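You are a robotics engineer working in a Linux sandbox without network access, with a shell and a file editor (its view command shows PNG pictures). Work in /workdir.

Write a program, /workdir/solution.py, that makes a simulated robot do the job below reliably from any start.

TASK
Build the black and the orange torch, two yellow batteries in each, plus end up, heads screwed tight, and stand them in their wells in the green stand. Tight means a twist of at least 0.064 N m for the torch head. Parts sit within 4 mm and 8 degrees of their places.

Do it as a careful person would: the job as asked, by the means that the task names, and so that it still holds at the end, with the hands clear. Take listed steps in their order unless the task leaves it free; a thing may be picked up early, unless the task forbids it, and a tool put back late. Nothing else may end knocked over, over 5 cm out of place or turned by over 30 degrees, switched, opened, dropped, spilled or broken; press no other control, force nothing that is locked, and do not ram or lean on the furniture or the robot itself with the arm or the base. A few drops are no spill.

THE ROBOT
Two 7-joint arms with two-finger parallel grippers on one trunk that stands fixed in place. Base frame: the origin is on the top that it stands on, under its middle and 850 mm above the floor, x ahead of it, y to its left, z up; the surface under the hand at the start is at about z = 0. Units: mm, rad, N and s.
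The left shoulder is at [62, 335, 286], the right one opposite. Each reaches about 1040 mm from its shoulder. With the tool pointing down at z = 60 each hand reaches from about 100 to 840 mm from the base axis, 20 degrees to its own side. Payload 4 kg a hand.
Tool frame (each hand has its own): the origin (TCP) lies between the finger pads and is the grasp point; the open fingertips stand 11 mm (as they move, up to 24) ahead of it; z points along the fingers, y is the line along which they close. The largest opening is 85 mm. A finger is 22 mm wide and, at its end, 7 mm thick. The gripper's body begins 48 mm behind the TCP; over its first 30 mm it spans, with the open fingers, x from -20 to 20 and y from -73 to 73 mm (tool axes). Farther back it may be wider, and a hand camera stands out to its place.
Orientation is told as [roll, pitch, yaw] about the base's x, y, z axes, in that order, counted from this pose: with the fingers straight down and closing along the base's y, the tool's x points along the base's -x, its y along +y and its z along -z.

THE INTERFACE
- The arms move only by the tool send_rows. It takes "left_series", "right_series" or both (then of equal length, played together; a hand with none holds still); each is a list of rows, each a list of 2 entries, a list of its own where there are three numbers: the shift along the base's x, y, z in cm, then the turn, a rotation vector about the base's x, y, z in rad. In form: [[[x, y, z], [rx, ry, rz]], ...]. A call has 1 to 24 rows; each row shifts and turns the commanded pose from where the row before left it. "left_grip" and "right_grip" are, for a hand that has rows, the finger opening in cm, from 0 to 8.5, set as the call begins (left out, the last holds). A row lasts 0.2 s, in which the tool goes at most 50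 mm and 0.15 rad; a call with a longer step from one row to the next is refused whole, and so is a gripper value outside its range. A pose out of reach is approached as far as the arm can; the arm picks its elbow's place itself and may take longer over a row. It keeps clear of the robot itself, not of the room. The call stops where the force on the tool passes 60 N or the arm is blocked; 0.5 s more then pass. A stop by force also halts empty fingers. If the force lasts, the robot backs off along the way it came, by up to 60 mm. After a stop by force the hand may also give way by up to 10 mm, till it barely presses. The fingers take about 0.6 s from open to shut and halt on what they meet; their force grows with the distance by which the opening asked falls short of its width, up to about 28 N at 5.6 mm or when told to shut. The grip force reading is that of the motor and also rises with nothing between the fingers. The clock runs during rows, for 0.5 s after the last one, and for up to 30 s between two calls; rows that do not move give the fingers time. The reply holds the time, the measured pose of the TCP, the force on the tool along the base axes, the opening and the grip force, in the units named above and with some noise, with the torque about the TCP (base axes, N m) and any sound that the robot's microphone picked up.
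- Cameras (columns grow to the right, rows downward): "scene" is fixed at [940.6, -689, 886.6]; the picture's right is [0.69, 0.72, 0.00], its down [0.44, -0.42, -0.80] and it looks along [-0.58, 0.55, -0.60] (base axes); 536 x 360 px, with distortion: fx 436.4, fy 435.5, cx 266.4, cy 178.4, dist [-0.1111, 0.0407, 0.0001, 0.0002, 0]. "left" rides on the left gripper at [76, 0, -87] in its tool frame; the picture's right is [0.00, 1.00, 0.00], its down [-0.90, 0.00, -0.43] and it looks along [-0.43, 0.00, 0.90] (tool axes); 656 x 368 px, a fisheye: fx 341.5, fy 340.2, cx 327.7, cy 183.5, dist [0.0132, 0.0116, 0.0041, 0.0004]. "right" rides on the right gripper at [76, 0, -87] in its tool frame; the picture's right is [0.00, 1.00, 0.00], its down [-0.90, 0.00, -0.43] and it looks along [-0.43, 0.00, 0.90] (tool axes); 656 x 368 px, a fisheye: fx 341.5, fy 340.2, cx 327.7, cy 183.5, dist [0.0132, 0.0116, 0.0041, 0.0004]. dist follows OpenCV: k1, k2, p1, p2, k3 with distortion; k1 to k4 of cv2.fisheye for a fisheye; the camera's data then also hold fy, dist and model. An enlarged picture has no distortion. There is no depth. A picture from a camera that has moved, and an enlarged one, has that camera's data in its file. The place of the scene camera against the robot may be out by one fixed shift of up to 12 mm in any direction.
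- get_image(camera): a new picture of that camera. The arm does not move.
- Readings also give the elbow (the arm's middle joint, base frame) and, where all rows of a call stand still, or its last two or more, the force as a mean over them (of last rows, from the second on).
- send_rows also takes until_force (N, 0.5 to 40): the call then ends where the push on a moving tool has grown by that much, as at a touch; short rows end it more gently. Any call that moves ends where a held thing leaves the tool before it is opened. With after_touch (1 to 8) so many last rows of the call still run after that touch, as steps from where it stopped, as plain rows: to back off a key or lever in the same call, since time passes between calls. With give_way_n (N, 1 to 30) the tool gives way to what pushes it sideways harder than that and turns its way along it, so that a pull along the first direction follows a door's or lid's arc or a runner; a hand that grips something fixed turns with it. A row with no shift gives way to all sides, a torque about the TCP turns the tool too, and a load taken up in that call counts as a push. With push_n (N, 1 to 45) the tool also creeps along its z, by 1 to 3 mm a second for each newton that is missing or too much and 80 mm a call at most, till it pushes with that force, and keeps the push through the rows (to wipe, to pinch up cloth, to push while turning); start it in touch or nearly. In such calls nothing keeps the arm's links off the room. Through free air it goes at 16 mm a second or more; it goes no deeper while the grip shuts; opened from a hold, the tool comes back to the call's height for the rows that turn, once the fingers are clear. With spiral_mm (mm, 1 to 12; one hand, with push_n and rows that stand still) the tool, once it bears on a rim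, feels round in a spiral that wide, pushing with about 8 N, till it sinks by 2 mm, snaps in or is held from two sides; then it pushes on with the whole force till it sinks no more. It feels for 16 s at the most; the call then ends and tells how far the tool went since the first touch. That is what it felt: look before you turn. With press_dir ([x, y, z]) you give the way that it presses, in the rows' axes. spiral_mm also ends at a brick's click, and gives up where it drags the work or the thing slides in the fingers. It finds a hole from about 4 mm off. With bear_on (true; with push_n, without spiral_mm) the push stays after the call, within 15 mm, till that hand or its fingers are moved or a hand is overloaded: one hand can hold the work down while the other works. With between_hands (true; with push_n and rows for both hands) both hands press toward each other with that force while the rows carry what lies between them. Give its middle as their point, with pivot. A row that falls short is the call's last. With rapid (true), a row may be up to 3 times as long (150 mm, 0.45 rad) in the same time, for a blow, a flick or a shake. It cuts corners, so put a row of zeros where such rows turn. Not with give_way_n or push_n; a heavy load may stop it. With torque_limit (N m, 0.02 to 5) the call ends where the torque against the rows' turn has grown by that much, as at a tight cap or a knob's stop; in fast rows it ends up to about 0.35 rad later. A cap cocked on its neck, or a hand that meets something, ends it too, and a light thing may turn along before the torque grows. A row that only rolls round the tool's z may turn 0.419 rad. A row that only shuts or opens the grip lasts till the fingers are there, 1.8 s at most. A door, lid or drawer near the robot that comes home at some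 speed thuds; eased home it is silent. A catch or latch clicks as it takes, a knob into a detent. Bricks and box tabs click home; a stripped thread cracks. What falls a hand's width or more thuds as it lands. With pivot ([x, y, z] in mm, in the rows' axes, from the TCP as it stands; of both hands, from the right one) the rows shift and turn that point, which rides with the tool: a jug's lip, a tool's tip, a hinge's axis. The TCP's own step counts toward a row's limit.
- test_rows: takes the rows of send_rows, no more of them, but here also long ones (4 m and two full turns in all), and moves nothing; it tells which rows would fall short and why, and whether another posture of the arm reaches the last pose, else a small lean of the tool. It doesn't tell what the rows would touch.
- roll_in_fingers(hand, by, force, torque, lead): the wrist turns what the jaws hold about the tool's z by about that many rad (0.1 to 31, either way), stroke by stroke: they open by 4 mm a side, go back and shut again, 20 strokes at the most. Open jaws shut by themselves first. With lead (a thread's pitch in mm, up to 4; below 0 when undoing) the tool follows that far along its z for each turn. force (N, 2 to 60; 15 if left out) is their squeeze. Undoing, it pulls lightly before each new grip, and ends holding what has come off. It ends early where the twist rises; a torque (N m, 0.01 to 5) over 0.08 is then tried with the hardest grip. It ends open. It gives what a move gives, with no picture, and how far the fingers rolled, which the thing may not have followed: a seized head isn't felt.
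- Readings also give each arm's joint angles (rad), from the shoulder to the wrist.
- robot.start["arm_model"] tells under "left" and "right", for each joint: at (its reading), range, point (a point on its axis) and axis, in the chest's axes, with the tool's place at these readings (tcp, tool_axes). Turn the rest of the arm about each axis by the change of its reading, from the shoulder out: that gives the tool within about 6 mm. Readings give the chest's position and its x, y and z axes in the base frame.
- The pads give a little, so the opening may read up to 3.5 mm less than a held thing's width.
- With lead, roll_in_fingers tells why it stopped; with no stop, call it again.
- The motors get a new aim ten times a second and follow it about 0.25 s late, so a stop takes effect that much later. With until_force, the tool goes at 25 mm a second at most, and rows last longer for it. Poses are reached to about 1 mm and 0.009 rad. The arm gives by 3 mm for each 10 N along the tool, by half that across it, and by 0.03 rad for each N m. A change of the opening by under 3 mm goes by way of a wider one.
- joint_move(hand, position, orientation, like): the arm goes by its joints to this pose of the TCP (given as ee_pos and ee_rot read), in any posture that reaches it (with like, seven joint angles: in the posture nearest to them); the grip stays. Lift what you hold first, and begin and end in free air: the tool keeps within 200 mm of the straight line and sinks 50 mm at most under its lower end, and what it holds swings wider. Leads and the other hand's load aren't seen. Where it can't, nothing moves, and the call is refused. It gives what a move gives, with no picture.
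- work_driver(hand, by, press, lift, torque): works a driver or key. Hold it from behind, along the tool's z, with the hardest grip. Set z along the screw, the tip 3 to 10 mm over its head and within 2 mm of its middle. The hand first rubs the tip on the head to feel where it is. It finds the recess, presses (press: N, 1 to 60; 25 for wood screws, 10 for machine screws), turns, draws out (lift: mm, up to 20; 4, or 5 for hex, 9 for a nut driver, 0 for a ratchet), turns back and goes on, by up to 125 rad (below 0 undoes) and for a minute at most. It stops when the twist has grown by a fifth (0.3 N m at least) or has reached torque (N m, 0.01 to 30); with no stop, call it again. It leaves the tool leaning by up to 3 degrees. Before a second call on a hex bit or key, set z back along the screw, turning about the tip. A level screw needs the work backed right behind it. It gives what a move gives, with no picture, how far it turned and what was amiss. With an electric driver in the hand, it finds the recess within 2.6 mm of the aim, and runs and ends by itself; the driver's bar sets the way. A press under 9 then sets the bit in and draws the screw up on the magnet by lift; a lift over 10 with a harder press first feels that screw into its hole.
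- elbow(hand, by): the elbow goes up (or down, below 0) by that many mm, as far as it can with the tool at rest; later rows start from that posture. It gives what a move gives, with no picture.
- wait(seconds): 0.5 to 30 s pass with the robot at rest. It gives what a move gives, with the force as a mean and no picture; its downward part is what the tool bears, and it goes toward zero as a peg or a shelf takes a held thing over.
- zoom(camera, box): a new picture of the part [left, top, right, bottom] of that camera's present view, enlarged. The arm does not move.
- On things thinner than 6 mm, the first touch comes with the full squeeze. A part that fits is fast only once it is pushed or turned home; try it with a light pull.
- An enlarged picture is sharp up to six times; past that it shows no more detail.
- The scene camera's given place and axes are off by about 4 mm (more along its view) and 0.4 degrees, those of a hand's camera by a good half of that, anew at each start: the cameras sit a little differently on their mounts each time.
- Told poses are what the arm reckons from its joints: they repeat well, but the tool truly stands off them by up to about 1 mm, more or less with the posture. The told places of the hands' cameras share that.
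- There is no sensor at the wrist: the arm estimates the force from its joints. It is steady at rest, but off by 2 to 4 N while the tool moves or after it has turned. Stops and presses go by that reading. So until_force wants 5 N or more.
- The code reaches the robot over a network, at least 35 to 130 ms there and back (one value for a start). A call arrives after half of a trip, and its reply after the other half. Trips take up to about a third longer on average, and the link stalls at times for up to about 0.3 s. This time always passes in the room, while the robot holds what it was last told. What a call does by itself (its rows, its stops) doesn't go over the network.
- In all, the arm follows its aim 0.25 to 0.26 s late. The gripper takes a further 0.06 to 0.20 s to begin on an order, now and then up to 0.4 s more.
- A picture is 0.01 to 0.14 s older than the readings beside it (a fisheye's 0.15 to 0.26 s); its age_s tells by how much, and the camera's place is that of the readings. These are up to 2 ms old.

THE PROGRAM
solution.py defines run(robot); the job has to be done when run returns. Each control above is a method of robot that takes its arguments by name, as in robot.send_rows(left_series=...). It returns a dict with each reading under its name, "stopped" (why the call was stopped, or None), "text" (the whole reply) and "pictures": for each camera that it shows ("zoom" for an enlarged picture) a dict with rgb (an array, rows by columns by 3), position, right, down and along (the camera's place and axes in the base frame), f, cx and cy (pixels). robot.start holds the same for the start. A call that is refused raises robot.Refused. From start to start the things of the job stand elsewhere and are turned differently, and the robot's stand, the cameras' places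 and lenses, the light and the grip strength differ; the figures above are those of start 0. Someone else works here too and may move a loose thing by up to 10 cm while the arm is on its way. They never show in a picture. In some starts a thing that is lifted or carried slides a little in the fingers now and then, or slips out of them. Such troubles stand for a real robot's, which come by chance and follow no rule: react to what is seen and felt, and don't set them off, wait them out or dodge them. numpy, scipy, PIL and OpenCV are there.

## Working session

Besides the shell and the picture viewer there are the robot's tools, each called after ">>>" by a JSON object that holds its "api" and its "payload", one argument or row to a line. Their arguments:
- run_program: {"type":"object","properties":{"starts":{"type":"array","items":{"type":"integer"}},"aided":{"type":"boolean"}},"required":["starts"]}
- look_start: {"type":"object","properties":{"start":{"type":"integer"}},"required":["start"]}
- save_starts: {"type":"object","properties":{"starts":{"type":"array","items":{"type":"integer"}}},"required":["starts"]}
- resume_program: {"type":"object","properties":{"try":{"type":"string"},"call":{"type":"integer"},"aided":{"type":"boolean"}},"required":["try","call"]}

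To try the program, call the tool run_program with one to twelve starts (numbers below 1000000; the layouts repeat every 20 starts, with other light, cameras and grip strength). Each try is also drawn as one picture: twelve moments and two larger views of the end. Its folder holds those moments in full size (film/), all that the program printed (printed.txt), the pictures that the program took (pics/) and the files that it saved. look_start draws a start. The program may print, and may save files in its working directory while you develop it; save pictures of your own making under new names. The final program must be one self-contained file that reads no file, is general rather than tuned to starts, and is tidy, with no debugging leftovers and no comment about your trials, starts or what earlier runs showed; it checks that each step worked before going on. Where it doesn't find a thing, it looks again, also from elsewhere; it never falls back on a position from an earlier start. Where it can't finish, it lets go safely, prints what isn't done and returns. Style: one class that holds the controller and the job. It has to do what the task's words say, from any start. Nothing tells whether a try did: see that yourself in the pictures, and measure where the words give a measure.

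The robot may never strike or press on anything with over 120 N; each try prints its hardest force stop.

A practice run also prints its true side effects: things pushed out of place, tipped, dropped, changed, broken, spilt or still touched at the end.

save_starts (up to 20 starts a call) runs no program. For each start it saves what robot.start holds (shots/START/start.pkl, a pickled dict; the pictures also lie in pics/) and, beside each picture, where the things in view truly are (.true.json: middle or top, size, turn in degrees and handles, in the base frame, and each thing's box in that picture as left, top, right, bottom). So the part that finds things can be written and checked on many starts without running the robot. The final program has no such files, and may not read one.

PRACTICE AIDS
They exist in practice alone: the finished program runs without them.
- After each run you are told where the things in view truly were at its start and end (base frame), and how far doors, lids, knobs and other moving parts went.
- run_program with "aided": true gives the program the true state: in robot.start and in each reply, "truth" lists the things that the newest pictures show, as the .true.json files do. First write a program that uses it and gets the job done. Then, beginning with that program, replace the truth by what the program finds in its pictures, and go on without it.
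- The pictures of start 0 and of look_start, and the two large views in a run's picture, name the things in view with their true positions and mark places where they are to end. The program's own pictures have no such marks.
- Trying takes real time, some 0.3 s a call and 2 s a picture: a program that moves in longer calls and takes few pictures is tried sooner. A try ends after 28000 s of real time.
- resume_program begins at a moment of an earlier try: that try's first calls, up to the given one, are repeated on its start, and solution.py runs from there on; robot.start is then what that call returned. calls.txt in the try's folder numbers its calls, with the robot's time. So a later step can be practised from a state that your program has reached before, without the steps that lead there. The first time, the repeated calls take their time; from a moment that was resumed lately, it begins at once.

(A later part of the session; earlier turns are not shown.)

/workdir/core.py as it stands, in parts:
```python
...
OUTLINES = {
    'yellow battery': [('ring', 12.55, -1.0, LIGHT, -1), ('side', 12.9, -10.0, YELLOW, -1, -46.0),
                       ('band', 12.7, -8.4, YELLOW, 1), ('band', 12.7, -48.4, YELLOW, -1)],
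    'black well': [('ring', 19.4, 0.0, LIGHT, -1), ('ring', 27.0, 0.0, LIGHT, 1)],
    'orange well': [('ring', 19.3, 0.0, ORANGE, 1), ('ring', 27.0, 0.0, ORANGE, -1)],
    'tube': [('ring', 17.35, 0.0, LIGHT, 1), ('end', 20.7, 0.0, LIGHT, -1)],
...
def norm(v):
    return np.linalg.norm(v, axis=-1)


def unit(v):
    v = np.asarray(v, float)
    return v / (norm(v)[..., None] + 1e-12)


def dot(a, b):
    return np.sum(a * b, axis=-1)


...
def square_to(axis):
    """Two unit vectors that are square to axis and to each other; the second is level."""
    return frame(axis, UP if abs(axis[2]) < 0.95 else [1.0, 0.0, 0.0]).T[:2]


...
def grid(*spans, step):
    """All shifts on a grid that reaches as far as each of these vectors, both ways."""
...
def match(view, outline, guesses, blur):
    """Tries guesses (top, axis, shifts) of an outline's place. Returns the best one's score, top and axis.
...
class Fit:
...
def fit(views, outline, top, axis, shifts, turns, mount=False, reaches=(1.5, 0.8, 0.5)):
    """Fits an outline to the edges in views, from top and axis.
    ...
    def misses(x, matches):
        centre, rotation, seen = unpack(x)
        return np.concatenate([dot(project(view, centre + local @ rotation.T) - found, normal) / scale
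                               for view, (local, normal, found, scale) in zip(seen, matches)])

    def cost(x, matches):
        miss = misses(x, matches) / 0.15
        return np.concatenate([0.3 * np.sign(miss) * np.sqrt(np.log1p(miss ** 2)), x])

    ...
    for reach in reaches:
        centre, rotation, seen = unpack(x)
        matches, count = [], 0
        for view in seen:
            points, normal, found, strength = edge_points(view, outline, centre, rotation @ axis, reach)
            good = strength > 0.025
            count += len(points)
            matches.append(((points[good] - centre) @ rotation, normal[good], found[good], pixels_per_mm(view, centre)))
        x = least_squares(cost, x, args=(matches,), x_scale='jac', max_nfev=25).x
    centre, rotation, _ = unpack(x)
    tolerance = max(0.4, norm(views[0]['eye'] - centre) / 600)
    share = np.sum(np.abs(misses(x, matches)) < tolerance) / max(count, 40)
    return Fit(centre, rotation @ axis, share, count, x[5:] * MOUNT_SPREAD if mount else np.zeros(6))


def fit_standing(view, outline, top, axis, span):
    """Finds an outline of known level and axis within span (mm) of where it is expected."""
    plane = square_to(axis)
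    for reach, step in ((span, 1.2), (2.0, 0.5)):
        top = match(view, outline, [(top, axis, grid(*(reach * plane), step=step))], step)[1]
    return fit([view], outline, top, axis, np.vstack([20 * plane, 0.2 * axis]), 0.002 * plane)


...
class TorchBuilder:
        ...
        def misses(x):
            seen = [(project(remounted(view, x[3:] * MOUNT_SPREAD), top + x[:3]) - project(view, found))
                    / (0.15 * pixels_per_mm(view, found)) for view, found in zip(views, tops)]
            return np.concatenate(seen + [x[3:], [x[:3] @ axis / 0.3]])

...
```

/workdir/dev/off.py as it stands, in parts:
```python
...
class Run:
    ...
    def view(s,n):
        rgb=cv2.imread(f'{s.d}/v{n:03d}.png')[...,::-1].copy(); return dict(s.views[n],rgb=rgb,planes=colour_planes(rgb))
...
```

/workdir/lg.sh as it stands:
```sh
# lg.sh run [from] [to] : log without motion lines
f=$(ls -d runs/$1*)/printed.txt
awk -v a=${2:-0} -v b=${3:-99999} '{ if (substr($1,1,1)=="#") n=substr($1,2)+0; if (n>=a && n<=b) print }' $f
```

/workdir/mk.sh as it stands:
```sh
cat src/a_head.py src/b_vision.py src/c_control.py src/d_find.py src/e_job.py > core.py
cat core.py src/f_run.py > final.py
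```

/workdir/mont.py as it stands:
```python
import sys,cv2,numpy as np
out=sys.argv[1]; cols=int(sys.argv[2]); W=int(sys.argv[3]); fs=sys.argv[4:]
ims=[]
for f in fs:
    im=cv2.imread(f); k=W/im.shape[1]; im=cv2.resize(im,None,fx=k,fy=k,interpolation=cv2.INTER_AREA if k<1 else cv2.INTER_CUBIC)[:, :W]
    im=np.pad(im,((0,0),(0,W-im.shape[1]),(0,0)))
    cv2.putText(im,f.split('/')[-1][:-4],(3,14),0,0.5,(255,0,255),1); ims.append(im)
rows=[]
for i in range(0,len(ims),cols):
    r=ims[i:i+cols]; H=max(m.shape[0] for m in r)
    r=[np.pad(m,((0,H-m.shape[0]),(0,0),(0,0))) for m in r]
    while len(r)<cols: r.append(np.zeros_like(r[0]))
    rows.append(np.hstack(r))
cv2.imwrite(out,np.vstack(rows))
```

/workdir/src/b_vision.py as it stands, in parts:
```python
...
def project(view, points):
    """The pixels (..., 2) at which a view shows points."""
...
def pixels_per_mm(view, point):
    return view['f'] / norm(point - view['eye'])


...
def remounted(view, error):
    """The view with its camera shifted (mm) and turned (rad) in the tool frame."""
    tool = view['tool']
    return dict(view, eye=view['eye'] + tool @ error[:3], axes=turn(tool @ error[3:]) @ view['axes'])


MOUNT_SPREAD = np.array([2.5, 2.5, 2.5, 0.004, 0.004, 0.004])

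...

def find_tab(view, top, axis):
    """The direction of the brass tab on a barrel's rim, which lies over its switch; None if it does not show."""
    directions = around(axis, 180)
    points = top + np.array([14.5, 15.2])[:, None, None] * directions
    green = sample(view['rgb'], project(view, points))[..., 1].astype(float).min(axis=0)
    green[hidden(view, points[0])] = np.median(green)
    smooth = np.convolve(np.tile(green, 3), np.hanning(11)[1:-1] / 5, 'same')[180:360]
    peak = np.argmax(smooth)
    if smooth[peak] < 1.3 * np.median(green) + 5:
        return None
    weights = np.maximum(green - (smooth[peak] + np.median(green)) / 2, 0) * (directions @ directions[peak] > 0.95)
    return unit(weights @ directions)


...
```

```bash
cd /workdir && for s in 44 51; do sh lg.sh 014_start$s 0 30 | grep -B1 -A2 'fit orange barrel' | cut -c1-150; done; R=runs/014_start44; python3 mont.py v/m.png 3 1500 $(sh lg.sh 014_start44 0 30 | grep 'fit orange barrel' | head -1 | awk '{printf "runs/014_start44/v%03d.png", substr($1,2)}') $R/v145.png $R/v156.png $R/v166.png $R/v268.png runs/014_start40/v195.png
```

```text
#5 t3  recognise left [ 162. -166.   25.] [<orange barrel None [0. 0. 1.]> <orange head None [0. 0. 1.]>] 16
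#6 t3       fit orange barrel top [ 165.02 -121.52  121.94] axis [0. 0. 1.] share 0.54 n 215
#6 t3       fit orange head top [ 151.3  -185.52   30.01] axis [0. 0. 1.] share 0.46 n 188
#6 t3       fit orange barrel top [ 164.52 -122.55   -0.03] axis [-0. -0. -1.] share 0.67 n 149
#6 t3   = True
#6 t3  recognise left [ 254. -168.   25.] [<orange head None [0. 0. 1.]>] 16
#5 t3  recognise left [206. -56.  25.] [<orange barrel None [0. 0. 1.]> <orange head None [0. 0. 1.]>] 16
#6 t3       fit orange barrel top [203.37  32.57 121.91] axis [0. 0. 1.] share 0.61 n 215
#6 t3       fit orange head top [212.33 -77.04  29.99] axis [-0. -0.  1.] share 0.48 n 193
#6 t3       fit orange barrel top [203.42  31.38  -0.03] axis [ 0. -0. -1.] share 0.72 n 149
#6 t3       fit orange head top [200.57 -77.32   0.01] axis [ 0. -0. -1.] share 0.48 n 246
#6 t3       fit orange barrel top [196.36 -75.78  16.45] axis [-0.07 -1.    0.  ] share 0.48 n 149
#6 t3   = True
#6 t3  recognise left [320. -96.  25.] [<yellow battery None [0. 0. 1.]> <yellow battery None [0. 0. 1.]> <yellow battery None [0. 0. 1.]> <yellow bat
```

View /workdir/v/m.png

```text
read_image /workdir/v/m.png failed: ret.returncode=1, ret.stderr=b'convert: the picture is 4500x3000 pixels; each side may be at most 4096\n'
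```

```bash
cd /workdir && R=runs/014_start44; python3 mont.py v/m.png 3 480 $R/v006.png $R/v145.png $R/v156.png $R/v166.png $R/v268.png runs/014_start40/v195.png
```

```text
(no output)
```

View /workdir/v/m.png

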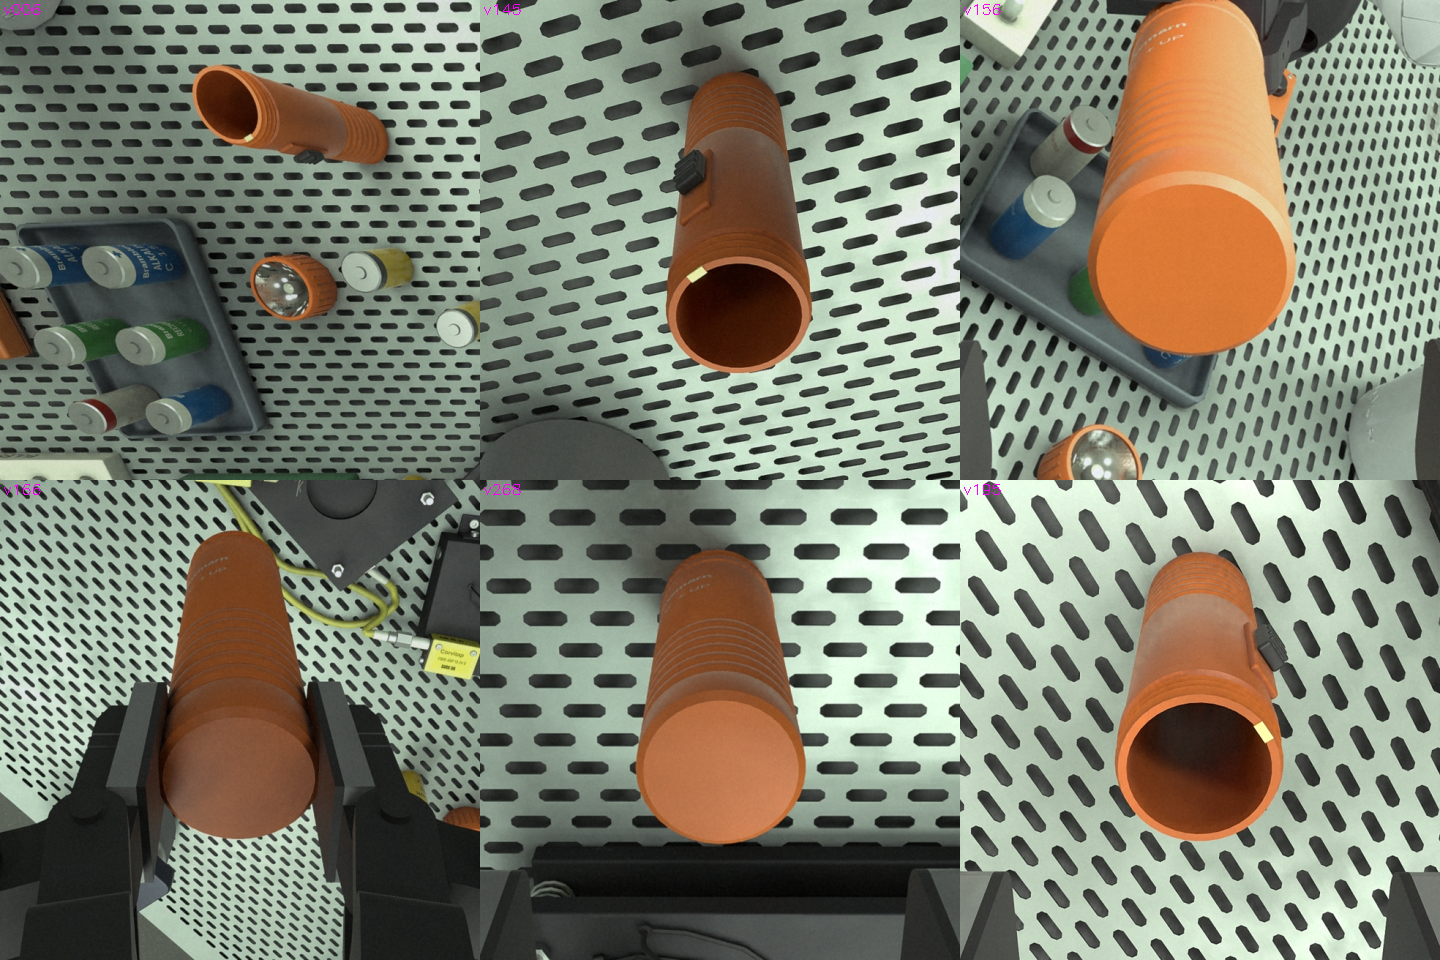

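```bash
cd /workdir && for s in 45 46; do sh lg.sh 014_start$s | grep -m1 -B22 'black torch is not' | grep -v '>>' | cut -c1-200; done;  sh lg.sh 014_start49 | grep -m1 -A12 'sits <black torch' | cut -c1-200
```

```text
#134 t164   examine right <black head [344.99 259.71 243.71] [ 0.07 -0.12  0.99]>
#135 t164       fit black lens top [344.78 260.25 243.71] axis [ 0.07 -0.12  0.99] share 0.91 n 152
#135 t164    key None
#135 t164   plan_grasp <black head [344.78 260.25 243.71] [ 0.07 -0.12  0.99]> None
#135 t164    = <grasp right [344.73 260.34 242.97] z[-0.07  0.12 -0.99] x[ 0.71 -0.7  -0.13] o62.6 True>
#136 t165         send r n2 p[347.4, 256.0, 274.6] F[-0.8, 0.7, 1.2] w62.9 g0.1 e21 q  
#137 t166         send r n1 p[347.4, 257.2, 273.8] F[0.5, 0.1, -0.6] w62.9 g0.1 e21 q  
#138 t166         send r n1 p[347.2, 256.4, 275.0] F[-0.8, -0.4, 1.3] w62.9 g0.0 e20 q  
#139 t169         send r n9 p[344.0, 260.3, 241.7] F[-0.4, -0.5, -1.9] w62.9 g0.1 e25 q {'until_force': 7} 
#140 t210         roll r n0 p[344.1, 260.3, 239.4] F[0.9, 0.4, -1.0] w62.3 g0.1 e23 q {'by': 7.5, 'force': 20, 'torque': 0.2, 'lead': 2.6} STOP the twist at the wrist rose to the torque asked for
#141 t222         roll r n0 p[344.4, 260.0, 239.5] F[1.3, -0.8, -3.3] w63.5 g0.1 e20 q {'by': 7.5, 'force': 20, 'torque': 0.2, 'lead': 2.6} STOP the twist at the wrist rose to the torque asked for
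#142 t223         send r n3 p[347.4, 254.5, 284.4] F[1.1, 0.9, -1.1] w63.5 g0.1 e18 q  
#142 t223 stand black
#142 t223  bring <black torch [344.61 260.54 241.3 ] [ 0.07 -0.12  0.99]> <seat black well [ 392.73 -183.25   39.92]> .
#142 t223   pick <black torch [344.61 260.54 241.3 ] [ 0.07 -0.12  0.99]> <seat black well [ 392.73 -183.25   39.92]>
#142 t223    plan_grasp <black torch [344.61 260.54 241.3 ] [ 0.07 -0.12  0.99]> <seat black well [ 392.73 -183.25   39.92]>
#142 t223     = <grasp right [344.71 260.38 242.62] z[ 0.19  0.12 -0.97] x[ 0.98 -0.02  0.19] o62.6 True>
#143 t224         send r n4 p[299.6, 258.4, 312.4] F[0.9, -0.6, -1.4] w63.5 g0.0 e14 q  
#143 t224    examine right <black torch [344.61 260.54 241.3 ] [ 0.07 -0.12  0.99]>
#144 t224       fit black lens top [340.34 259.96 241.53] axis [ 0.07 -0.12  0.99] share 0.33 n 221
the black torch is not where it was
#128 t175   examine right <black head [343.72 260.14 243.92] [ 0.07 -0.12  0.99]>
#129 t175       fit black lens top [342.68 260.53 244.01] axis [ 0.07 -0.12  0.99] share 0.93 n 153
#129 t175    key None
#129 t175   plan_grasp <black head [342.68 260.53 244.01] [ 0.07 -0.12  0.99]> None
#129 t175    = <grasp right [342.63 260.62 243.27] z[-0.07  0.12 -0.99] x[ 0.71 -0.7  -0.13] o62.6 True>
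#130 t176         send r n2 p[345.4, 256.9, 275.5] F[-0.6, 0.1, 0.7] w62.4 g0.1 e49 q  
#131 t177         send r n1 p[344.5, 257.2, 274.8] F[-0.3, 0.2, 0.0] w62.4 g0.1 e50 q  
#132 t178         send r n1 p[345.1, 256.9, 274.2] F[-0.6, 0.1, 0.6] w62.4 g0.1 e49 q  
#133 t180         send r n8 p[342.7, 260.9, 243.2] F[-0.3, 0.0, -0.4] w62.4 g0.0 e54 q {'until_force': 7} 
#134 t220         roll r n0 p[342.6, 259.7, 242.0] F[2.5, 0.2, -0.4] w62.4 g0.1 e38 q {'by': 7.5, 'force': 20, 'torque': 0.2, 'lead': 2.6} STOP the twist at the wrist rose to the torque asked for
#135 t233         roll r n0 p[342.5, 259.9, 242.3] F[0.6, 0.1, -0.1] w63.6 g0.0 e33 q {'by': 7.5, 'force': 20, 'torque': 0.2, 'lead': 2.6} STOP the twist at the wrist rose to the torque asked for
#136 t234         send r n3 p[346.6, 254.5, 286.6] F[0.7, 0.4, 0.5] w63.6 g0.0 e29 q  
#136 t234 stand black
#136 t234  bring <black torch [342.5  260.84 241.5 ] [ 0.07 -0.12  0.99]> <seat black well [ 396.02 -181.47   39.99]> .
#136 t234   pick <black torch [342.5  260.84 241.5 ] [ 0.07 -0.12  0.99]> <seat black well [ 396.02 -181.47   39.99]>
#136 t234    plan_grasp <black torch [342.5  260.84 241.5 ] [ 0.07 -0.12  0.99]> <seat black well [ 396.02 -181.47   39.99]>
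#136 t234     = <grasp right [342.6  260.68 242.83] z[ 0.19  0.12 -0.97] x[ 0.98 -0.02  0.19] o62.6 True>
#137 t235         send r n4 p[298.1, 258.5, 312.8] F[1.3, -0.9, -1.5] w63.6 g0.0 e26 q  
#137 t235    examine right <black torch [342.5  260.84 241.5 ] [ 0.07 -0.12  0.99]>
#138 t235       fit black lens top [341.17 260.07 241.51] axis [ 0.07 -0.12  0.99] share 0.34 n 221
the black torch is not where it was
#175 t300   sits <black torch [343.65 360.18 241.89] [ 0.07 -0.12  0.99]> <seat black well [396.93 -77.46  39.85]> 34.00
#176 t301         send l n2 p[393.1, -76.7, 223.5] F[1.5, -1.1, -0.7] w58.2 g0.0 e168 q  
#177 t301       fit black lens top [393.34 -82.79 147.85] axis [-0. -0.  1.] share 0.55 n 152
#178 t303         send l n9 p[395.4, -79.5, 223.0] F[-0.2, 0.3, 1.2] w58.2 g0.0 e219 q  
#179 t303       fit black lens top [394.02 -82.58 147.83] axis [-0. -0.  1.] share 0.53 n 151
#180 t306         send l n12 p[381.7, -101.4, 240.0] F[-1.7, -1.0, 2.1] w58.2 g0.0 e193 q[-1.8, -1.0, -1.8, 1.0, -1.0, 1.9, -0.7]  
#181 t306       fit black lens top [393.33 -83.06 147.88] axis [0. 0. 1.] share 0.51 n 152
#181 t306    = False
#181 t306   pick <black torch None [0. 0. 1.]> <seat black well [396.93 -77.46  39.85]>
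#181 t306    search [<black torch None [0. 0. 1.]>]
#182 t306     recognise left [396.93 -77.46  45.  ] [<black torch None [0. 0. 1.]>] 110
#183 t306      = False
#183 t306     recognise left [308. 186.  25.] [<black torch None [0. 0. 1.]>] 16
```

```bash
cd /workdir && python3 mont.py v/m.png 3 500 runs/014_start45/f144* runs/014_start46/f138* runs/014_start49/f177* runs/014_start48/f023* runs/014_start48/f027* runs/014_start48/f021*; sh lg.sh 014_start49 0 176 | grep 'fit .*well\|camera' | cut -c1-140
```

```text
#4 t2       fit orange well top [ 395.87 -166.7    39.92] axis [ 0. -0.  1.] share 1.00 n 219
#4 t2       fit black well top [395.92 -83.3   39.92] axis [ 0. -0.  1.] share 1.00 n 220
#28 t24       fit orange well top [ 394.87 -166.58   39.71] axis [0. 0. 1.] share 0.74 n 219
#30 t26       fit orange well top [ 394.22 -168.03   39.56] axis [0. 0. 1.] share 0.50 n 219
#32 t29       fit orange well top [ 395.9  -167.34   39.29] axis [-0.  0.  1.] share 0.67 n 219
#34 t33       fit orange well top [ 395.69 -166.13   39.03] axis [ 0. -0.  1.] share 0.63 n 219
#36 t34       fit orange well top [ 394.99 -166.96   38.81] axis [ 0. -0.  1.] share 0.81 n 219
#36 t34       fit orange well top [ 395.01 -166.65   38.77] axis [0. 0. 1.] share 0.87 n 1095
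#36 t34 camera [ 75.12  -0.4  -89.92]
#47 t50 camera [ 76.32  -3.51 -83.13]
#168 t288       fit black well top [396.93 -77.46  39.85] axis [-0.  0.  1.] share 0.69 n 168
```

View /workdir/v/m.png

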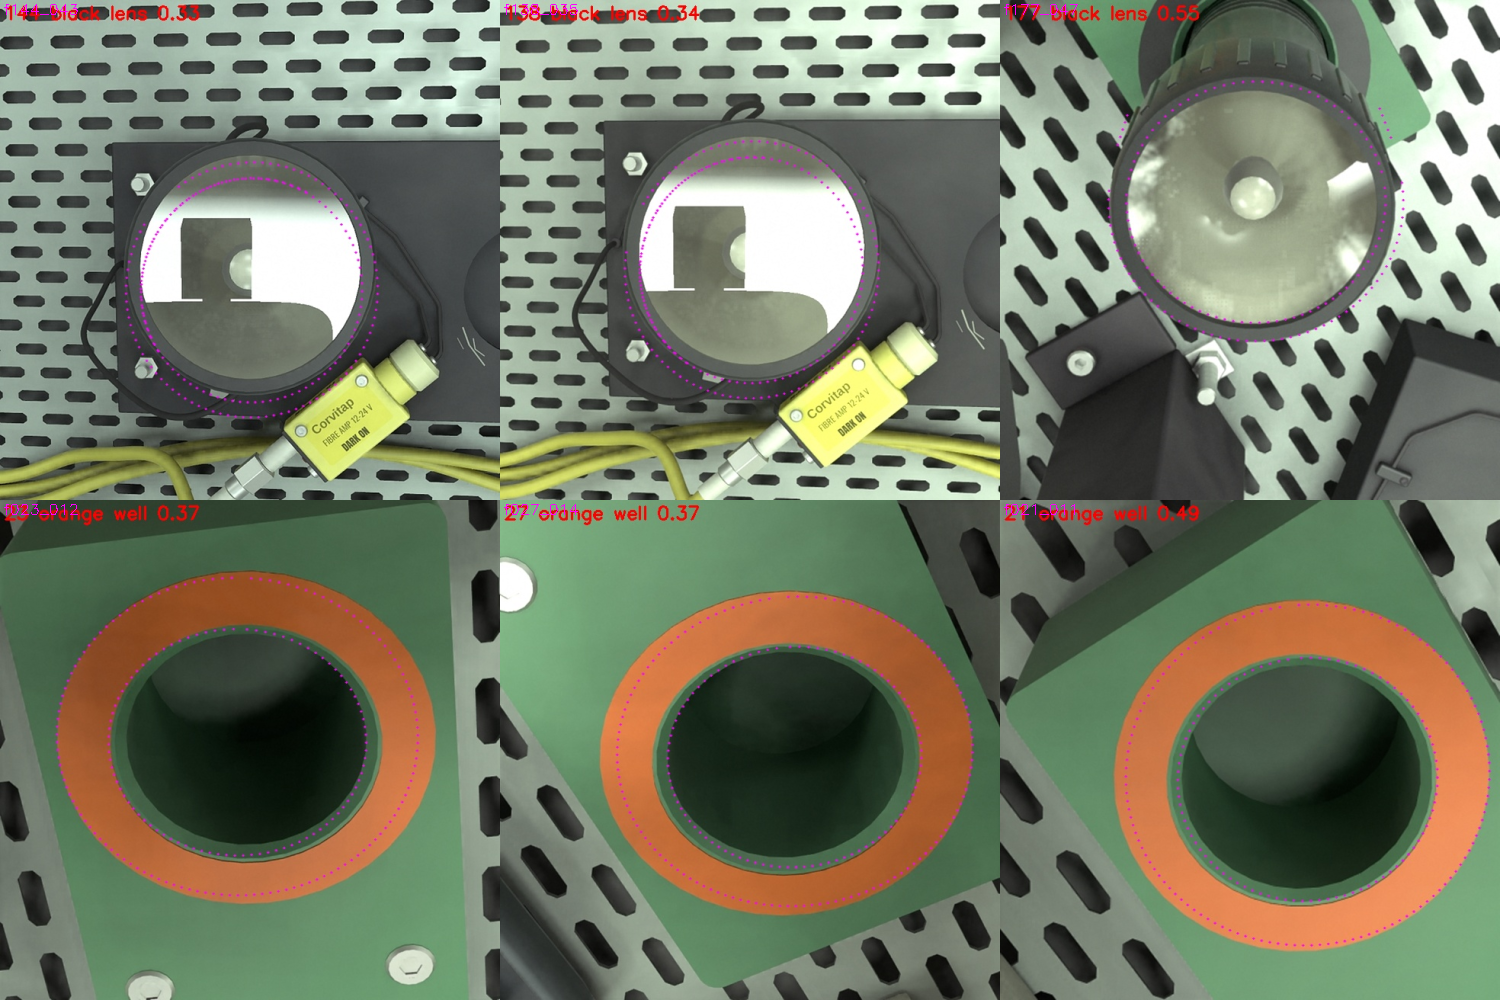

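```bash
cd /workdir && cp core.py dev/core_old.py && python3 - <<'E'
import re
p='src/b_vision.py'; s=open(p).read()
s=s.replace("""    def cost(x, matches):
        miss = misses(x, matches) / 0.15
""","""    def cost(x, matches, spread):
        miss = misses(x, matches) / spread
""").replace("args=(matches,), x_scale","args=(matches, 0.3 * reach), x_scale")
s=s.replace('''def fit_standing(view, outline, top, axis, span):
    """Finds an outline of known level and axis within span (mm) of where it is expected."""
    plane = square_to(axis)
    for reach, step in ((span, 1.2), (2.0, 0.5)):
        top = match(view, outline, [(top, axis, grid(*(reach * plane), step=step))], step)[1]
    return fit([view], outline, top, axis, np.vstack([20 * plane, 0.2 * axis]), 0.002 * plane)
''','''def fit_standing(view, outline, top, axis, span, doubt=0.2):
    """Finds an outline of known level and axis within span (mm) of where it is expected.

    doubt tells by about how much its level may seem to be off.
    """
    plane, sight, start = square_to(axis), unit(top - view['eye']), top
    for reach, step in ((span, 1.2), (2.0, 0.5)):
        start = match(view, outline, [(start, axis, grid(*(reach * plane), step=step))], step)[1]
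    found = fit([view], outline, start, axis, np.vstack([20 * plane, doubt * sight]), 0.002 * plane)
    sight = found.top - view['eye']
    return replace(found, top=found.top + sight * dot(top - found.top, axis) / dot(sight, axis))
''')
open(p,'w').write(s)
E
sh mk.sh; cat > dev/reg1.py <<'E'
# build a reference set of close standing fits
from off import *
import glob,os
out=[]
for d in sorted(glob.glob('/workdir/runs/014_*')):
    k=os.path.basename(d); r=Run(k); seen=set()
    log=open(d+'/printed.txt').read().split('\n')
    gauged={int(l.split()[0][1:])+1 for l in log if ' gauge ' in l}|{int(l.split()[0][1:])+1 for l in log if ' recognise ' in l}
    for n,name,t,a,sh,nv in r.fits:
        if nv>1 or n in gauged or n in seen or n>310 or abs(a[2])<.9 or n<50: continue
        v=r.view(n)
        if norm(v['eye']-t)>300: continue
        seen.add(n); o=OUTLINES[name]; pl=square_to(a)
        starts=[t] if sh>.85 else [t+s for s in grid(3*pl[0],3*pl[1],step=1.5)]
        f=max((fit([v],o,s,a,np.vstack([20*pl,.2*a]),.002*pl) for s in starts),key=lambda f:f.share)
        out.append((k,n,name,f.top,a,f.share,f.count))
        if f.share<.75 or norm(f.top-t)>.4: print(k,n,name,f'{sh:.2f}->{f.share:.2f} n{f.count} moved {norm(f.top-t):.1f}')
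pickle.dump(out,open('/workdir/dev/reg.pkl','wb')); print(len(out))
E
cd dev && time python3 reg1.py
```

```text
014_start40 166 black lens 0.74->0.74 n151 moved 0.1
014_start40 300 orange well 1.00->0.64 n219 moved 0.0
014_start44 195 orange barrel 0.67->0.67 n215 moved 0.0
014_start44 232 orange barrel 0.69->0.69 n215 moved 0.0
014_start44 268 orange barrel 0.68->0.69 n215 moved 0.1
014_start45 56 yellow battery 0.12->0.14 n153 moved 0.6
014_start45 144 black lens 0.33->0.35 n221 moved 1.1
014_start46 138 black lens 0.34->0.82 n221 moved 3.3
014_start47 138 black lens 0.73->0.73 n152 moved 0.0
014_start47 167 tube 0.89->0.60 n124 moved 0.0
014_start47 176 tube 0.91->0.61 n123 moved 0.0
014_start49 50 yellow battery 0.59->0.60 n159 moved 0.1
014_start49 60 yellow battery 0.13->0.14 n155 moved 2.2
014_start49 68 yellow battery 0.62->0.64 n159 moved 0.2
014_start49 87 black rim 0.45->0.49 n139 moved 1.2
014_start49 90 yellow battery 0.57->0.60 n157 moved 0.1
014_start49 100 black rim 0.66->0.67 n104 moved 0.0
014_start49 111 black rim 0.50->0.53 n139 moved 0.7
014_start49 138 black rim 0.48->0.52 n121 moved 0.2
014_start49 147 black lens 0.58->0.61 n151 moved 0.1
014_start49 150 black lens 0.59->0.65 n153 moved 0.1
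014_start49 158 black lens 0.60->0.65 n153 moved 0.0
014_start49 168 black well 0.69->0.61 n220 moved 0.1
014_start49 177 black lens 0.55->0.61 n152 moved 0.2
014_start49 179 black lens 0.53->0.57 n151 moved 0.3
014_start49 181 black lens 0.51->0.56 n152 moved 1.4
014_start51 113 black rim 0.69->0.46 n106 moved 0.4
014_start51 124 black rim 0.76->0.72 n107 moved 0.0
014_start51 157 black well 1.00->0.72 n220 moved 0.0
014_start51 219 orange barrel 0.69->0.69 n215 moved 0.1
014_start51 251 orange barrel 0.69->0.69 n216 moved 0.1
014_start51 286 orange barrel 0.68->0.68 n215 moved 0.1
213
real	0m18.999s
user	0m18.272s
sys	0m0.705s
```

```bash
cd /workdir && sh lg.sh 014_start49 36 62 | cut -c1-170; python3 mont.py v/m.png 3 500 runs/014_start49/f0{39,41,43,50}* runs/014_start49/f168* runs/014_start51/f113*
```

```text
#36 t34       fit orange well top [ 394.99 -166.96   38.81] axis [ 0. -0.  1.] share 0.81 n 219
#36 t34       fit orange well top [ 395.01 -166.65   38.77] axis [0. 0. 1.] share 0.87 n 1095
#36 t34  = [<fit [ 395.01 -166.65   38.77] [0. 0. 1.] 0.87 m[-1.57  0.25  0.41 -0.    0.01 -0.  ]> [. . . . .]]
#36 t34 camera [ 75.12  -0.4  -89.92]
#36 t34 calibrate left black rim [342.97 364.15 222.26] [ 0.07 -0.12  0.99]
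#37 t37         send r n12 p[279.3, -580.0, 300.0] F[2.1, 5.3, 0.4] w85.1 g0.1 e2 q[-0.6, 0.1, 0.3, 1.8, -0.0, 1.3, 1.3]  
#38 t40         send l n11 p[351.3, 349.8, 341.1] F[-2.1, 1.3, 3.7] w85.1 g0.2 e114 q[-1.2, 0.3, -1.6, 1.7, 0.4, 1.5, 2.0]  
#39 t40       fit black rim top [341.15 360.72 221.95] axis [ 0.07 -0.12  0.99] share 0.57 n 106
#40 t42         send l n4 p[344.2, 354.0, 271.6] F[-2.0, 0.0, 3.1] w85.1 g0.1 e92 q  
#41 t42       fit black rim top [342.47 359.12 221.66] axis [ 0.07 -0.12  0.99] share 0.60 n 105
#42 t45         send l n12 p[346.7, 353.7, 271.6] F[-4.1, -1.2, 4.2] w85.1 g0.1 e44 q[-0.9, 0.1, -1.0, 1.9, 0.2, 1.2, 0.4]  
#43 t45       fit black rim top [345.03 361.19 221.73] axis [ 0.07 -0.12  0.99] share 0.60 n 106
#44 t48         send l n12 p[349.0, 354.4, 271.4] F[-4.6, 0.1, 1.2] w85.1 g0.1 e30 q[-0.7, 0.1, -0.8, 1.9, 0.2, 1.2, -1.0]  
#45 t48       fit black rim top [343.78 366.52 222.46] axis [ 0.07 -0.12  0.99] share 0.54 n 106
#46 t50         send l n5 p[352.1, 352.0, 341.6] F[-4.5, 0.8, 2.2] w85.1 g0.1 e14 q  
#47 t50       fit black rim top [344.18 373.43 223.26] axis [ 0.07 -0.12  0.99] share 0.54 n 106
#47 t50       fit black rim top [343.02 364.59 222.34] axis [ 0.07 -0.12  0.99] share 0.42 n 526
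#47 t50  = [<fit [343.02 364.59 222.34] [ 0.07 -0.12  0.99] 0.42 m[ 0.04 -0.06  0.14  0.    0.    0.  ]> [. . . . .]]
#47 t50 camera [ 76.32  -3.51 -83.13]
#47 t50 mount_barrel black
#47 t50 load_batteries black
#47 t50  bring <yellow battery [216.8  202.19  49.98] [-0. -0.  1.]> <seat black rim [343.02 364.59 222.34]> .
#47 t50   pick <yellow battery [216.8  202.19  49.98] [-0. -0.  1.]> <seat black rim [343.02 364.59 222.34]>
#47 t50    plan_grasp <yellow battery [216.8  202.19  49.98] [-0. -0.  1.]> <seat black rim [343.02 364.59 222.34]>
#47 t50     = <grasp left [216.8  202.18  53.01] z[-0.18  0.18 -0.97] x[ 0.68 -0.68 -0.26] o46.0 True>
#48 t52         send l n1 p[352.1, 351.8, 341.2] F[-4.8, 0.4, 2.3] w46.4 g0.0 e14 q {'left_grip': 4.6} 
#49 t55         send l n17 p[234.7, 184.8, 122.5] F[-3.7, 0.3, 4.6] w46.4 g0.0 e177 q[-0.1, 0.6, -1.1, 2.2, 0.6, 1.0, -0.6]  
#49 t55    examine left <yellow battery [216.8  202.19  49.98] [-0. -0.  1.]>
#50 t55       fit yellow battery top [213.84 211.49  49.95] axis [-0. -0.  1.] share 0.59 n 159
#50 t55     key None
#50 t55    plan_grasp <yellow battery [213.84 211.49  49.95] [-0. -0.  1.]> <seat black rim [343.02 364.59 222.34]>
#50 t55     = <grasp left [213.84 211.48  52.98] z[-0.18  0.18 -0.97] x[ 0.68 -0.68 -0.26] o46.0 True>
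#51 t57         send l n3 p[213.5, 211.8, 85.7] F[-3.9, 0.2, 4.4] w46.4 g0.1 e173 q  
#52 t58         send l n1 p[214.5, 211.8, 85.1] F[-3.6, 0.5, 4.5] w46.4 g0.0 e172 q  
#53 t58         send l n1 p[213.2, 211.4, 84.9] F[-3.5, 0.4, 4.7] w46.4 g0.1 e172 q  
#54 t59         send l n1 p[213.6, 211.3, 84.8] F[-4.8, 1.8, 3.8] w46.4 g0.0 e174 q  
#55 t61         send l n8 p[214.0, 211.2, 52.9] F[0.7, -1.2, 0.3] w46.4 g0.0 e170 q {'until_force': 7} 
#55 t61    take left <yellow battery [213.84 211.49  49.95] [-0. -0.  1.]> <yellow battery [213.84 211.49  49.95] [-0. -0.  1.]>
#56 t62         send l n1 p[214.0, 211.2, 52.9] F[1.2, -1.1, 0.6] w0.0 g20.2 e169 q {'left_grip': 0.0} 
#57 t64         send l n1 p[214.0, 211.2, 52.8] F[1.3, -1.0, 1.3] w45.4 g0.0 e169 q {'left_grip': 4.6} 
#57 t64     = False
#58 t65         send l n3 p[214.6, 211.6, 88.3] F[1.0, -1.0, -1.5] w45.4 g0.0 e172 q  
the left hand missed the yellow battery
#58 t65   pick <yellow battery [213.84 211.49  49.95] [-0. -0.  1.]> <seat black rim [343.02 364.59 222.34]>
#58 t65    plan_grasp <yellow battery [213.84 211.49  49.95] [-0. -0.  1.]> <seat black rim [343.02 364.59 222.34]>
#58 t65     = <grasp left [213.84 211.48  52.98] z[-0.18  0.18 -0.97] x[ 0.68 -0.68 -0.26] o46.0 True>
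#59 t66         send l n2 p[230.7, 193.6, 122.6] F[0.5, -0.1, 0.0] w45.4 g0.1 e170 q  
#59 t66    examine left <yellow battery [213.84 211.49  49.95] [-0. -0.  1.]>
#60 t66       fit yellow battery top [228.96 225.97  49.96] axis [-0. -0.  1.] share 0.13 n 157
the yellow battery is not where it was
#60 t66   pick <yellow battery None [-0. -0.  1.]> <seat black rim [343.02 364.59 222.34]>
#60 t66    search [<yellow battery None [-0. -0.  1.]>]
#61 t66     recognise left [236. 280.  25.] [<yellow battery None [-0. -0.  1.]>] 16
#62 t66       fit yellow battery top [225.7  292.41  -0.01] axis [-0. -0. -1.] share 0.53 n 68
#62 t66      = False
#62 t66     recognise left [244. 252.  25.] [<yellow battery None [-0. -0.  1.]>] 16
```

View /workdir/v/m.png

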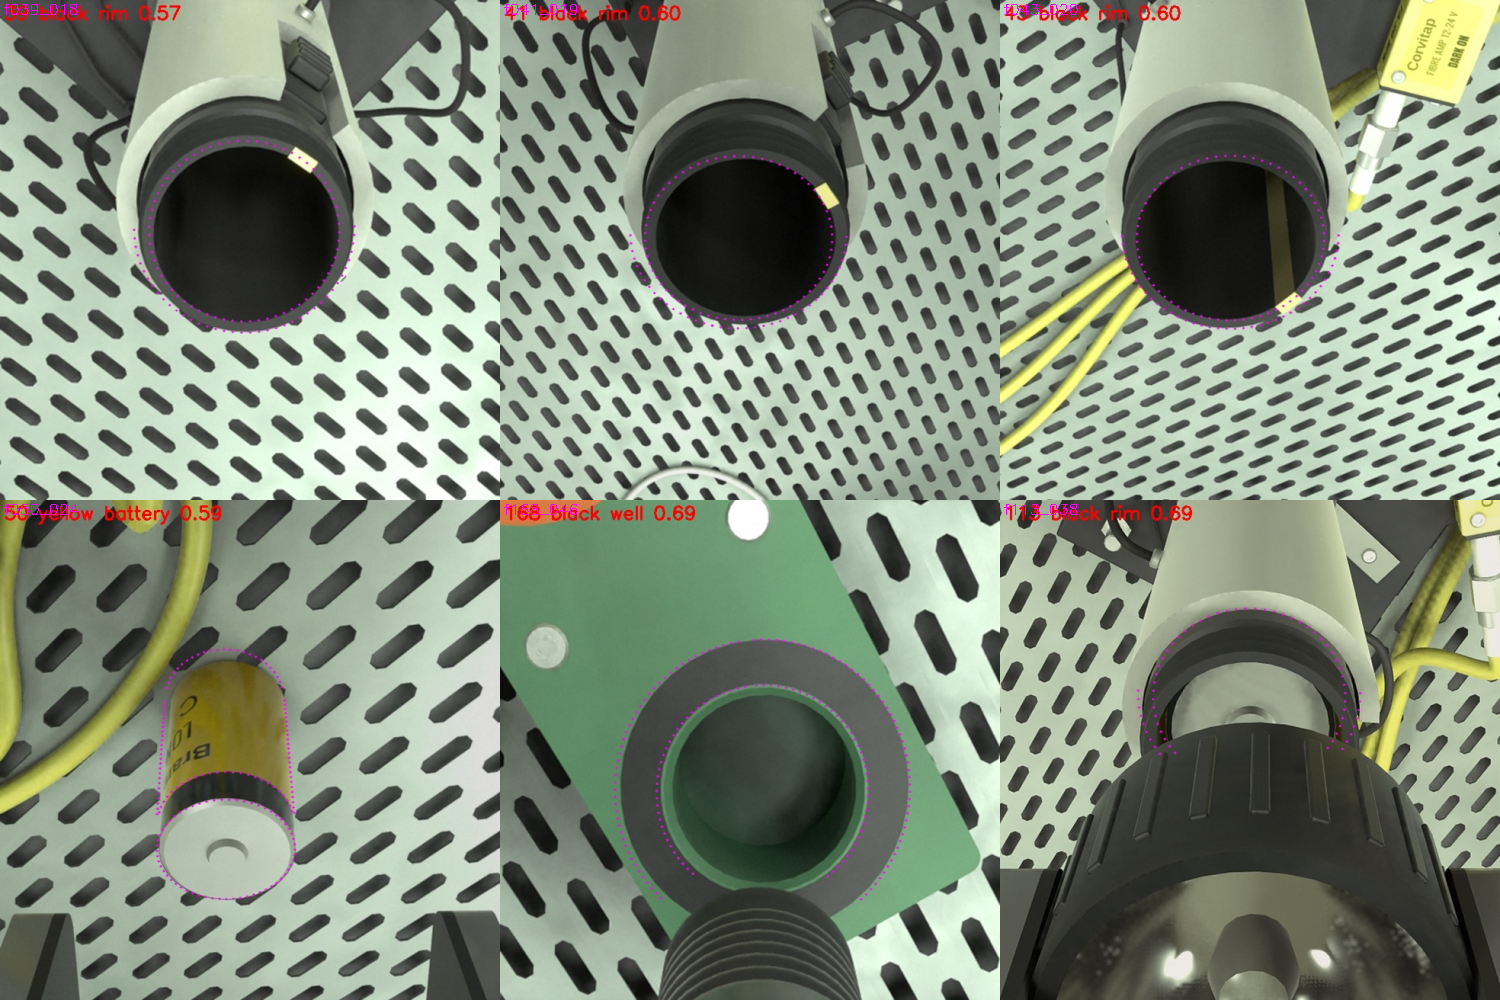

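```bash
cd /workdir && python3 - <<'E'
p='src/b_vision.py'; s=open(p).read()
s=s.replace("MOUNT_SPREAD = np.array([2.5, 2.5, 2.5, 0.004, 0.004, 0.004])","MOUNT_SPREAD = np.array([3.0, 2.5, 4.5, 0.004, 0.004, 0.004])")
s=s.replace('''def find_tab(view''','''def fit_mount(views, tops, outline, axis):
    """How a hand's camera is off on its mount, from views in which an outline of known level seemed to be at tops.

    Returns the outline's fit, with that error.
    """
    def misses(x):
        seen = [(project(remounted(view, x[3:] * MOUNT_SPREAD), tops[0] + x[:3]) - project(view, top))
                / (0.2 * pixels_per_mm(view, top)) for view, top in zip(views, tops)]
        return np.concatenate(seen + [x[3:], [x[:3] @ axis / 0.3]])

    x = least_squares(misses, np.zeros(9), loss='soft_l1', f_scale=2).x
    plane, error = square_to(axis), x[3:] * MOUNT_SPREAD
    found = fit([remounted(view, error) for view in views], outline, tops[0] + x[:3], axis,
                np.vstack([20 * plane, 0.3 * axis]), 0.005 * plane, mount=True, reaches=(2.0, 1.2, 0.8, 0.5))
    return replace(found, mount=error + found.mount)


def find_tab(view''')
open(p,'w').write(s)
E
sh mk.sh; cat > dev/t10.py <<'E'
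from off import *
import glob,os
for d in sorted(glob.glob('/workdir/runs/014_*')):
    k=os.path.basename(d); r=Run(k)
    for name in ('orange well','black rim'):
        fs=[f for f in r.fits if f[1]==name and f[5]==1 and norm(r.views[f[0]]['eye']-f[2])<260][:5]
        if len(fs)<5: continue
        vs=[r.view(f[0]) for f in fs]; a=fs[0][3]; t=fs[0][2].copy()
        t=t+a*((40 if 'well' in name else 222.26)-t[2])/a[2]
        res=[fit_standing(v,OUTLINES[name],t,a,16,5) for v in vs]
        f=fit_mount(vs,[x.top for x in res],OUTLINES[name],a)
        eye=(remounted(vs[0],f.mount)['eye']-vs[0]['tcp'])@vs[0]['tool']
        old=[x for x in r.fits if x[1]==name and x[5]>1]
        print(k[4:],name,[round(x.share,2) for x in res],f.top,f'{f.share:.2f}',f'(old {old[0][4]:.2f})' if old else '',f.mount[:3],(f.mount[3:]*1000).round(),eye)
E
cd dev; time python3 t10.py
```

```text
start40 orange well [np.float64(1.0), np.float64(1.0), np.float64(1.0), np.float64(1.0), np.float64(1.0)] [ 394.63 -267.46   39.97] 0.86 (old 0.89) [-1.25 -2.37 -4.8 ] [-4. 13. -0.] [ 73.95  -2.97 -91.5 ]
start40 black rim [np.float64(0.94), np.float64(0.96), np.float64(0.96), np.float64(0.92), np.float64(0.85)] [342.49 263.46 221.95] 0.82 (old 0.82) [ 0.45 -1.78 -1.97] [ 1. -6.  0.] [ 77.15  -0.18 -87.87]
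start41 orange well [np.float64(1.0), np.float64(1.0), np.float64(1.0), np.float64(1.0), np.float64(1.0)] [ 445.14 -367.57   39.98] 0.80 (old 0.82) [ 2.02  0.31 -1.69] [ 0. -1.  0.] [ 76.85   0.09 -88.24]
start41 black rim [np.float64(0.91), np.float64(0.98), np.float64(0.95), np.float64(0.91), np.float64(0.9)] [392.41 163.5  222.51] 0.82 (old 0.82) [ 0.23 -0.32  0.26] [-5. -2. -0.] [ 77.13   0.13 -85.64]
start42 orange well [np.float64(1.0), np.float64(1.0), np.float64(1.0), np.float64(1.0), np.float64(1.0)] [ 444.91 -416.55   40.  ] 1.00 (old 1.00) [-0.52 -0.98  2.17] [ 3.  1. -1.] [ 74.28  -1.33 -84.33]
start42 black rim [np.float64(0.94), np.float64(0.91), np.float64(0.96), np.float64(0.92), np.float64(0.9)] [392.33 113.33 222.13] 0.93 (old 0.92) [-3.24  0.75  0.24] [ 1. -3.  2.] [ 73.06   2.15 -85.36]
start43 orange well [np.float64(1.0), np.float64(1.0), np.float64(1.0), np.float64(1.0), np.float64(1.0)] [ 395.31 -267.49   40.01] 0.88 (old 0.89) [ 2.47  0.93 -0.87] [11. -4.  1.] [ 77.02   0.38 -87.37]
start43 black rim [np.float64(0.9), np.float64(0.86), np.float64(0.96), np.float64(0.98), np.float64(0.94)] [342.33 263.62 222.16] 0.81 (old 0.82) [-0.1  -1.58 -4.16] [ 4.  2. -0.] [ 76.33   0.09 -89.81]
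start44 orange well [np.float64(1.0), np.float64(1.0), np.float64(1.0), np.float64(1.0), np.float64(1.0)] [ 445.24 -317.62   40.  ] 1.00 (old 1.00) [0.94 0.49 1.43] [-3.  0. -1.] [ 76.07   0.54 -85.12]
start44 black rim [np.float64(0.96), np.float64(0.96), np.float64(0.94), np.float64(0.93), np.float64(0.9)] [392.21 213.03 221.86] 0.93 (old 0.92) [ 0.05 -2.14 -5.37] [ 3. -3. -1.] [ 76.95  -1.99 -91.37]
start45 orange well [np.float64(1.0), np.float64(1.0), np.float64(1.0), np.float64(1.0), np.float64(1.0)] [ 395.07 -267.56   39.98] 0.95 (old 0.96) [ 0.04  1.25 -0.28] [  2. -10.   0.] [ 75.24   1.3  -86.78]
start45 black rim [np.float64(0.89), np.float64(0.91), np.float64(0.92), np.float64(0.99), np.float64(0.97)] [342.55 263.92 222.23] 0.83 (old 0.82) [ 1.76  1.84 -2.7 ] [ 5. -3. -1.] [ 78.46   2.14 -88.8 ]
start46 orange well [np.float64(1.0), np.float64(1.0), np.float64(1.0), np.float64(1.0), np.float64(1.0)] [ 394.55 -267.14   40.  ] 0.89 (old 0.89) [-0.15 -0.69 -1.64] [1. 6. 2.] [ 76.25  -0.59 -88.24]
start46 black rim [np.float64(0.95), np.float64(0.91), np.float64(0.9), np.float64(0.91), np.float64(0.85)] [343.13 263.32 222.25] 0.80 (old 0.80) [ 5.62 -0.18 -4.92] [-2.  0.  2.] [ 79.65  -0.74 -90.67]
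start47 orange well [np.float64(1.0), np.float64(1.0), np.float64(1.0), np.float64(1.0), np.float64(1.0)] [ 444.92 -367.01   39.98] 0.74 (old 0.81) [-0.51 -0.3   0.75] [-4. -1.  1.] [ 75.27   0.1  -85.7 ]
start47 black rim [np.float64(0.93), np.float64(0.93), np.float64(0.94), np.float64(0.91), np.float64(0.89)] [392.44 163.36 222.26] 0.92 (old 0.92) [ 1.64  0.81 -1.31] [ 3. -5.  0.] [ 77.94  -0.59 -87.01]
start48 orange well [np.float64(1.0), np.float64(1.0), np.float64(1.0), np.float64(1.0), np.float64(1.0)] [ 394.52 -267.66   40.02] 1.00  [-0.78 -1.03  7.06] [ 3. -4.  5.] [ 74.71  -1.68 -79.54]
start49 orange well [np.float64(1.0), np.float64(1.0), np.float64(1.0), np.float64(1.0), np.float64(1.0)] [ 395.03 -166.65   39.99] 0.87 (old 0.87) [-0.81 -1.42 -4.62] [-8.  9.  0.] [ 75.19  -0.42 -91.12]
start49 black rim [np.float64(0.96), np.float64(0.61), np.float64(0.93), np.float64(0.95), np.float64(0.41)] [342.23 363.29 222.48] 0.74 (old 0.42) [ 0.39 -0.35 -6.25] [-6. -2. -0.] [ 75.99  -2.35 -91.85]
start50 orange well [np.float64(1.0), np.float64(1.0), np.float64(1.0), np.float64(1.0), np.float64(1.0)] [ 443.98 -217.42   40.04] 1.00 (old 1.00) [-1.49  2.08  5.08] [-3.  6.  1.] [ 74.21   1.04 -81.72]
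start50 black rim [np.float64(0.98), np.float64(0.96), np.float64(0.91), np.float64(0.98), np.float64(0.92)] [392.56 313.58 222.1 ] 0.94 (old 0.95) [ 1.32 -3.51 -0.56] [-6. -8.  1.] [ 76.52  -1.71 -86.26]
start51 orange well [np.float64(1.0), np.float64(1.0), np.float64(1.0), np.float64(1.0), np.float64(1.0)] [ 395.99 -267.04   40.04] 1.00 (old 1.00) [-0.5   0.1   3.31] [-7. -2.  1.] [ 74.63   0.25 -83.14]
start51 black rim [np.float64(0.91), np.float64(0.91), np.float64(0.91), np.float64(0.98), np.float64(0.96)] [342.01 263.91 221.74] 0.91 (old 0.92) [-1.21 -0.21 -3.29] [ 3. -3. -2.] [ 76.16  -0.01 -88.63]
real	0m11.245s
user	0m14.318s
sys	0m0.248s
```

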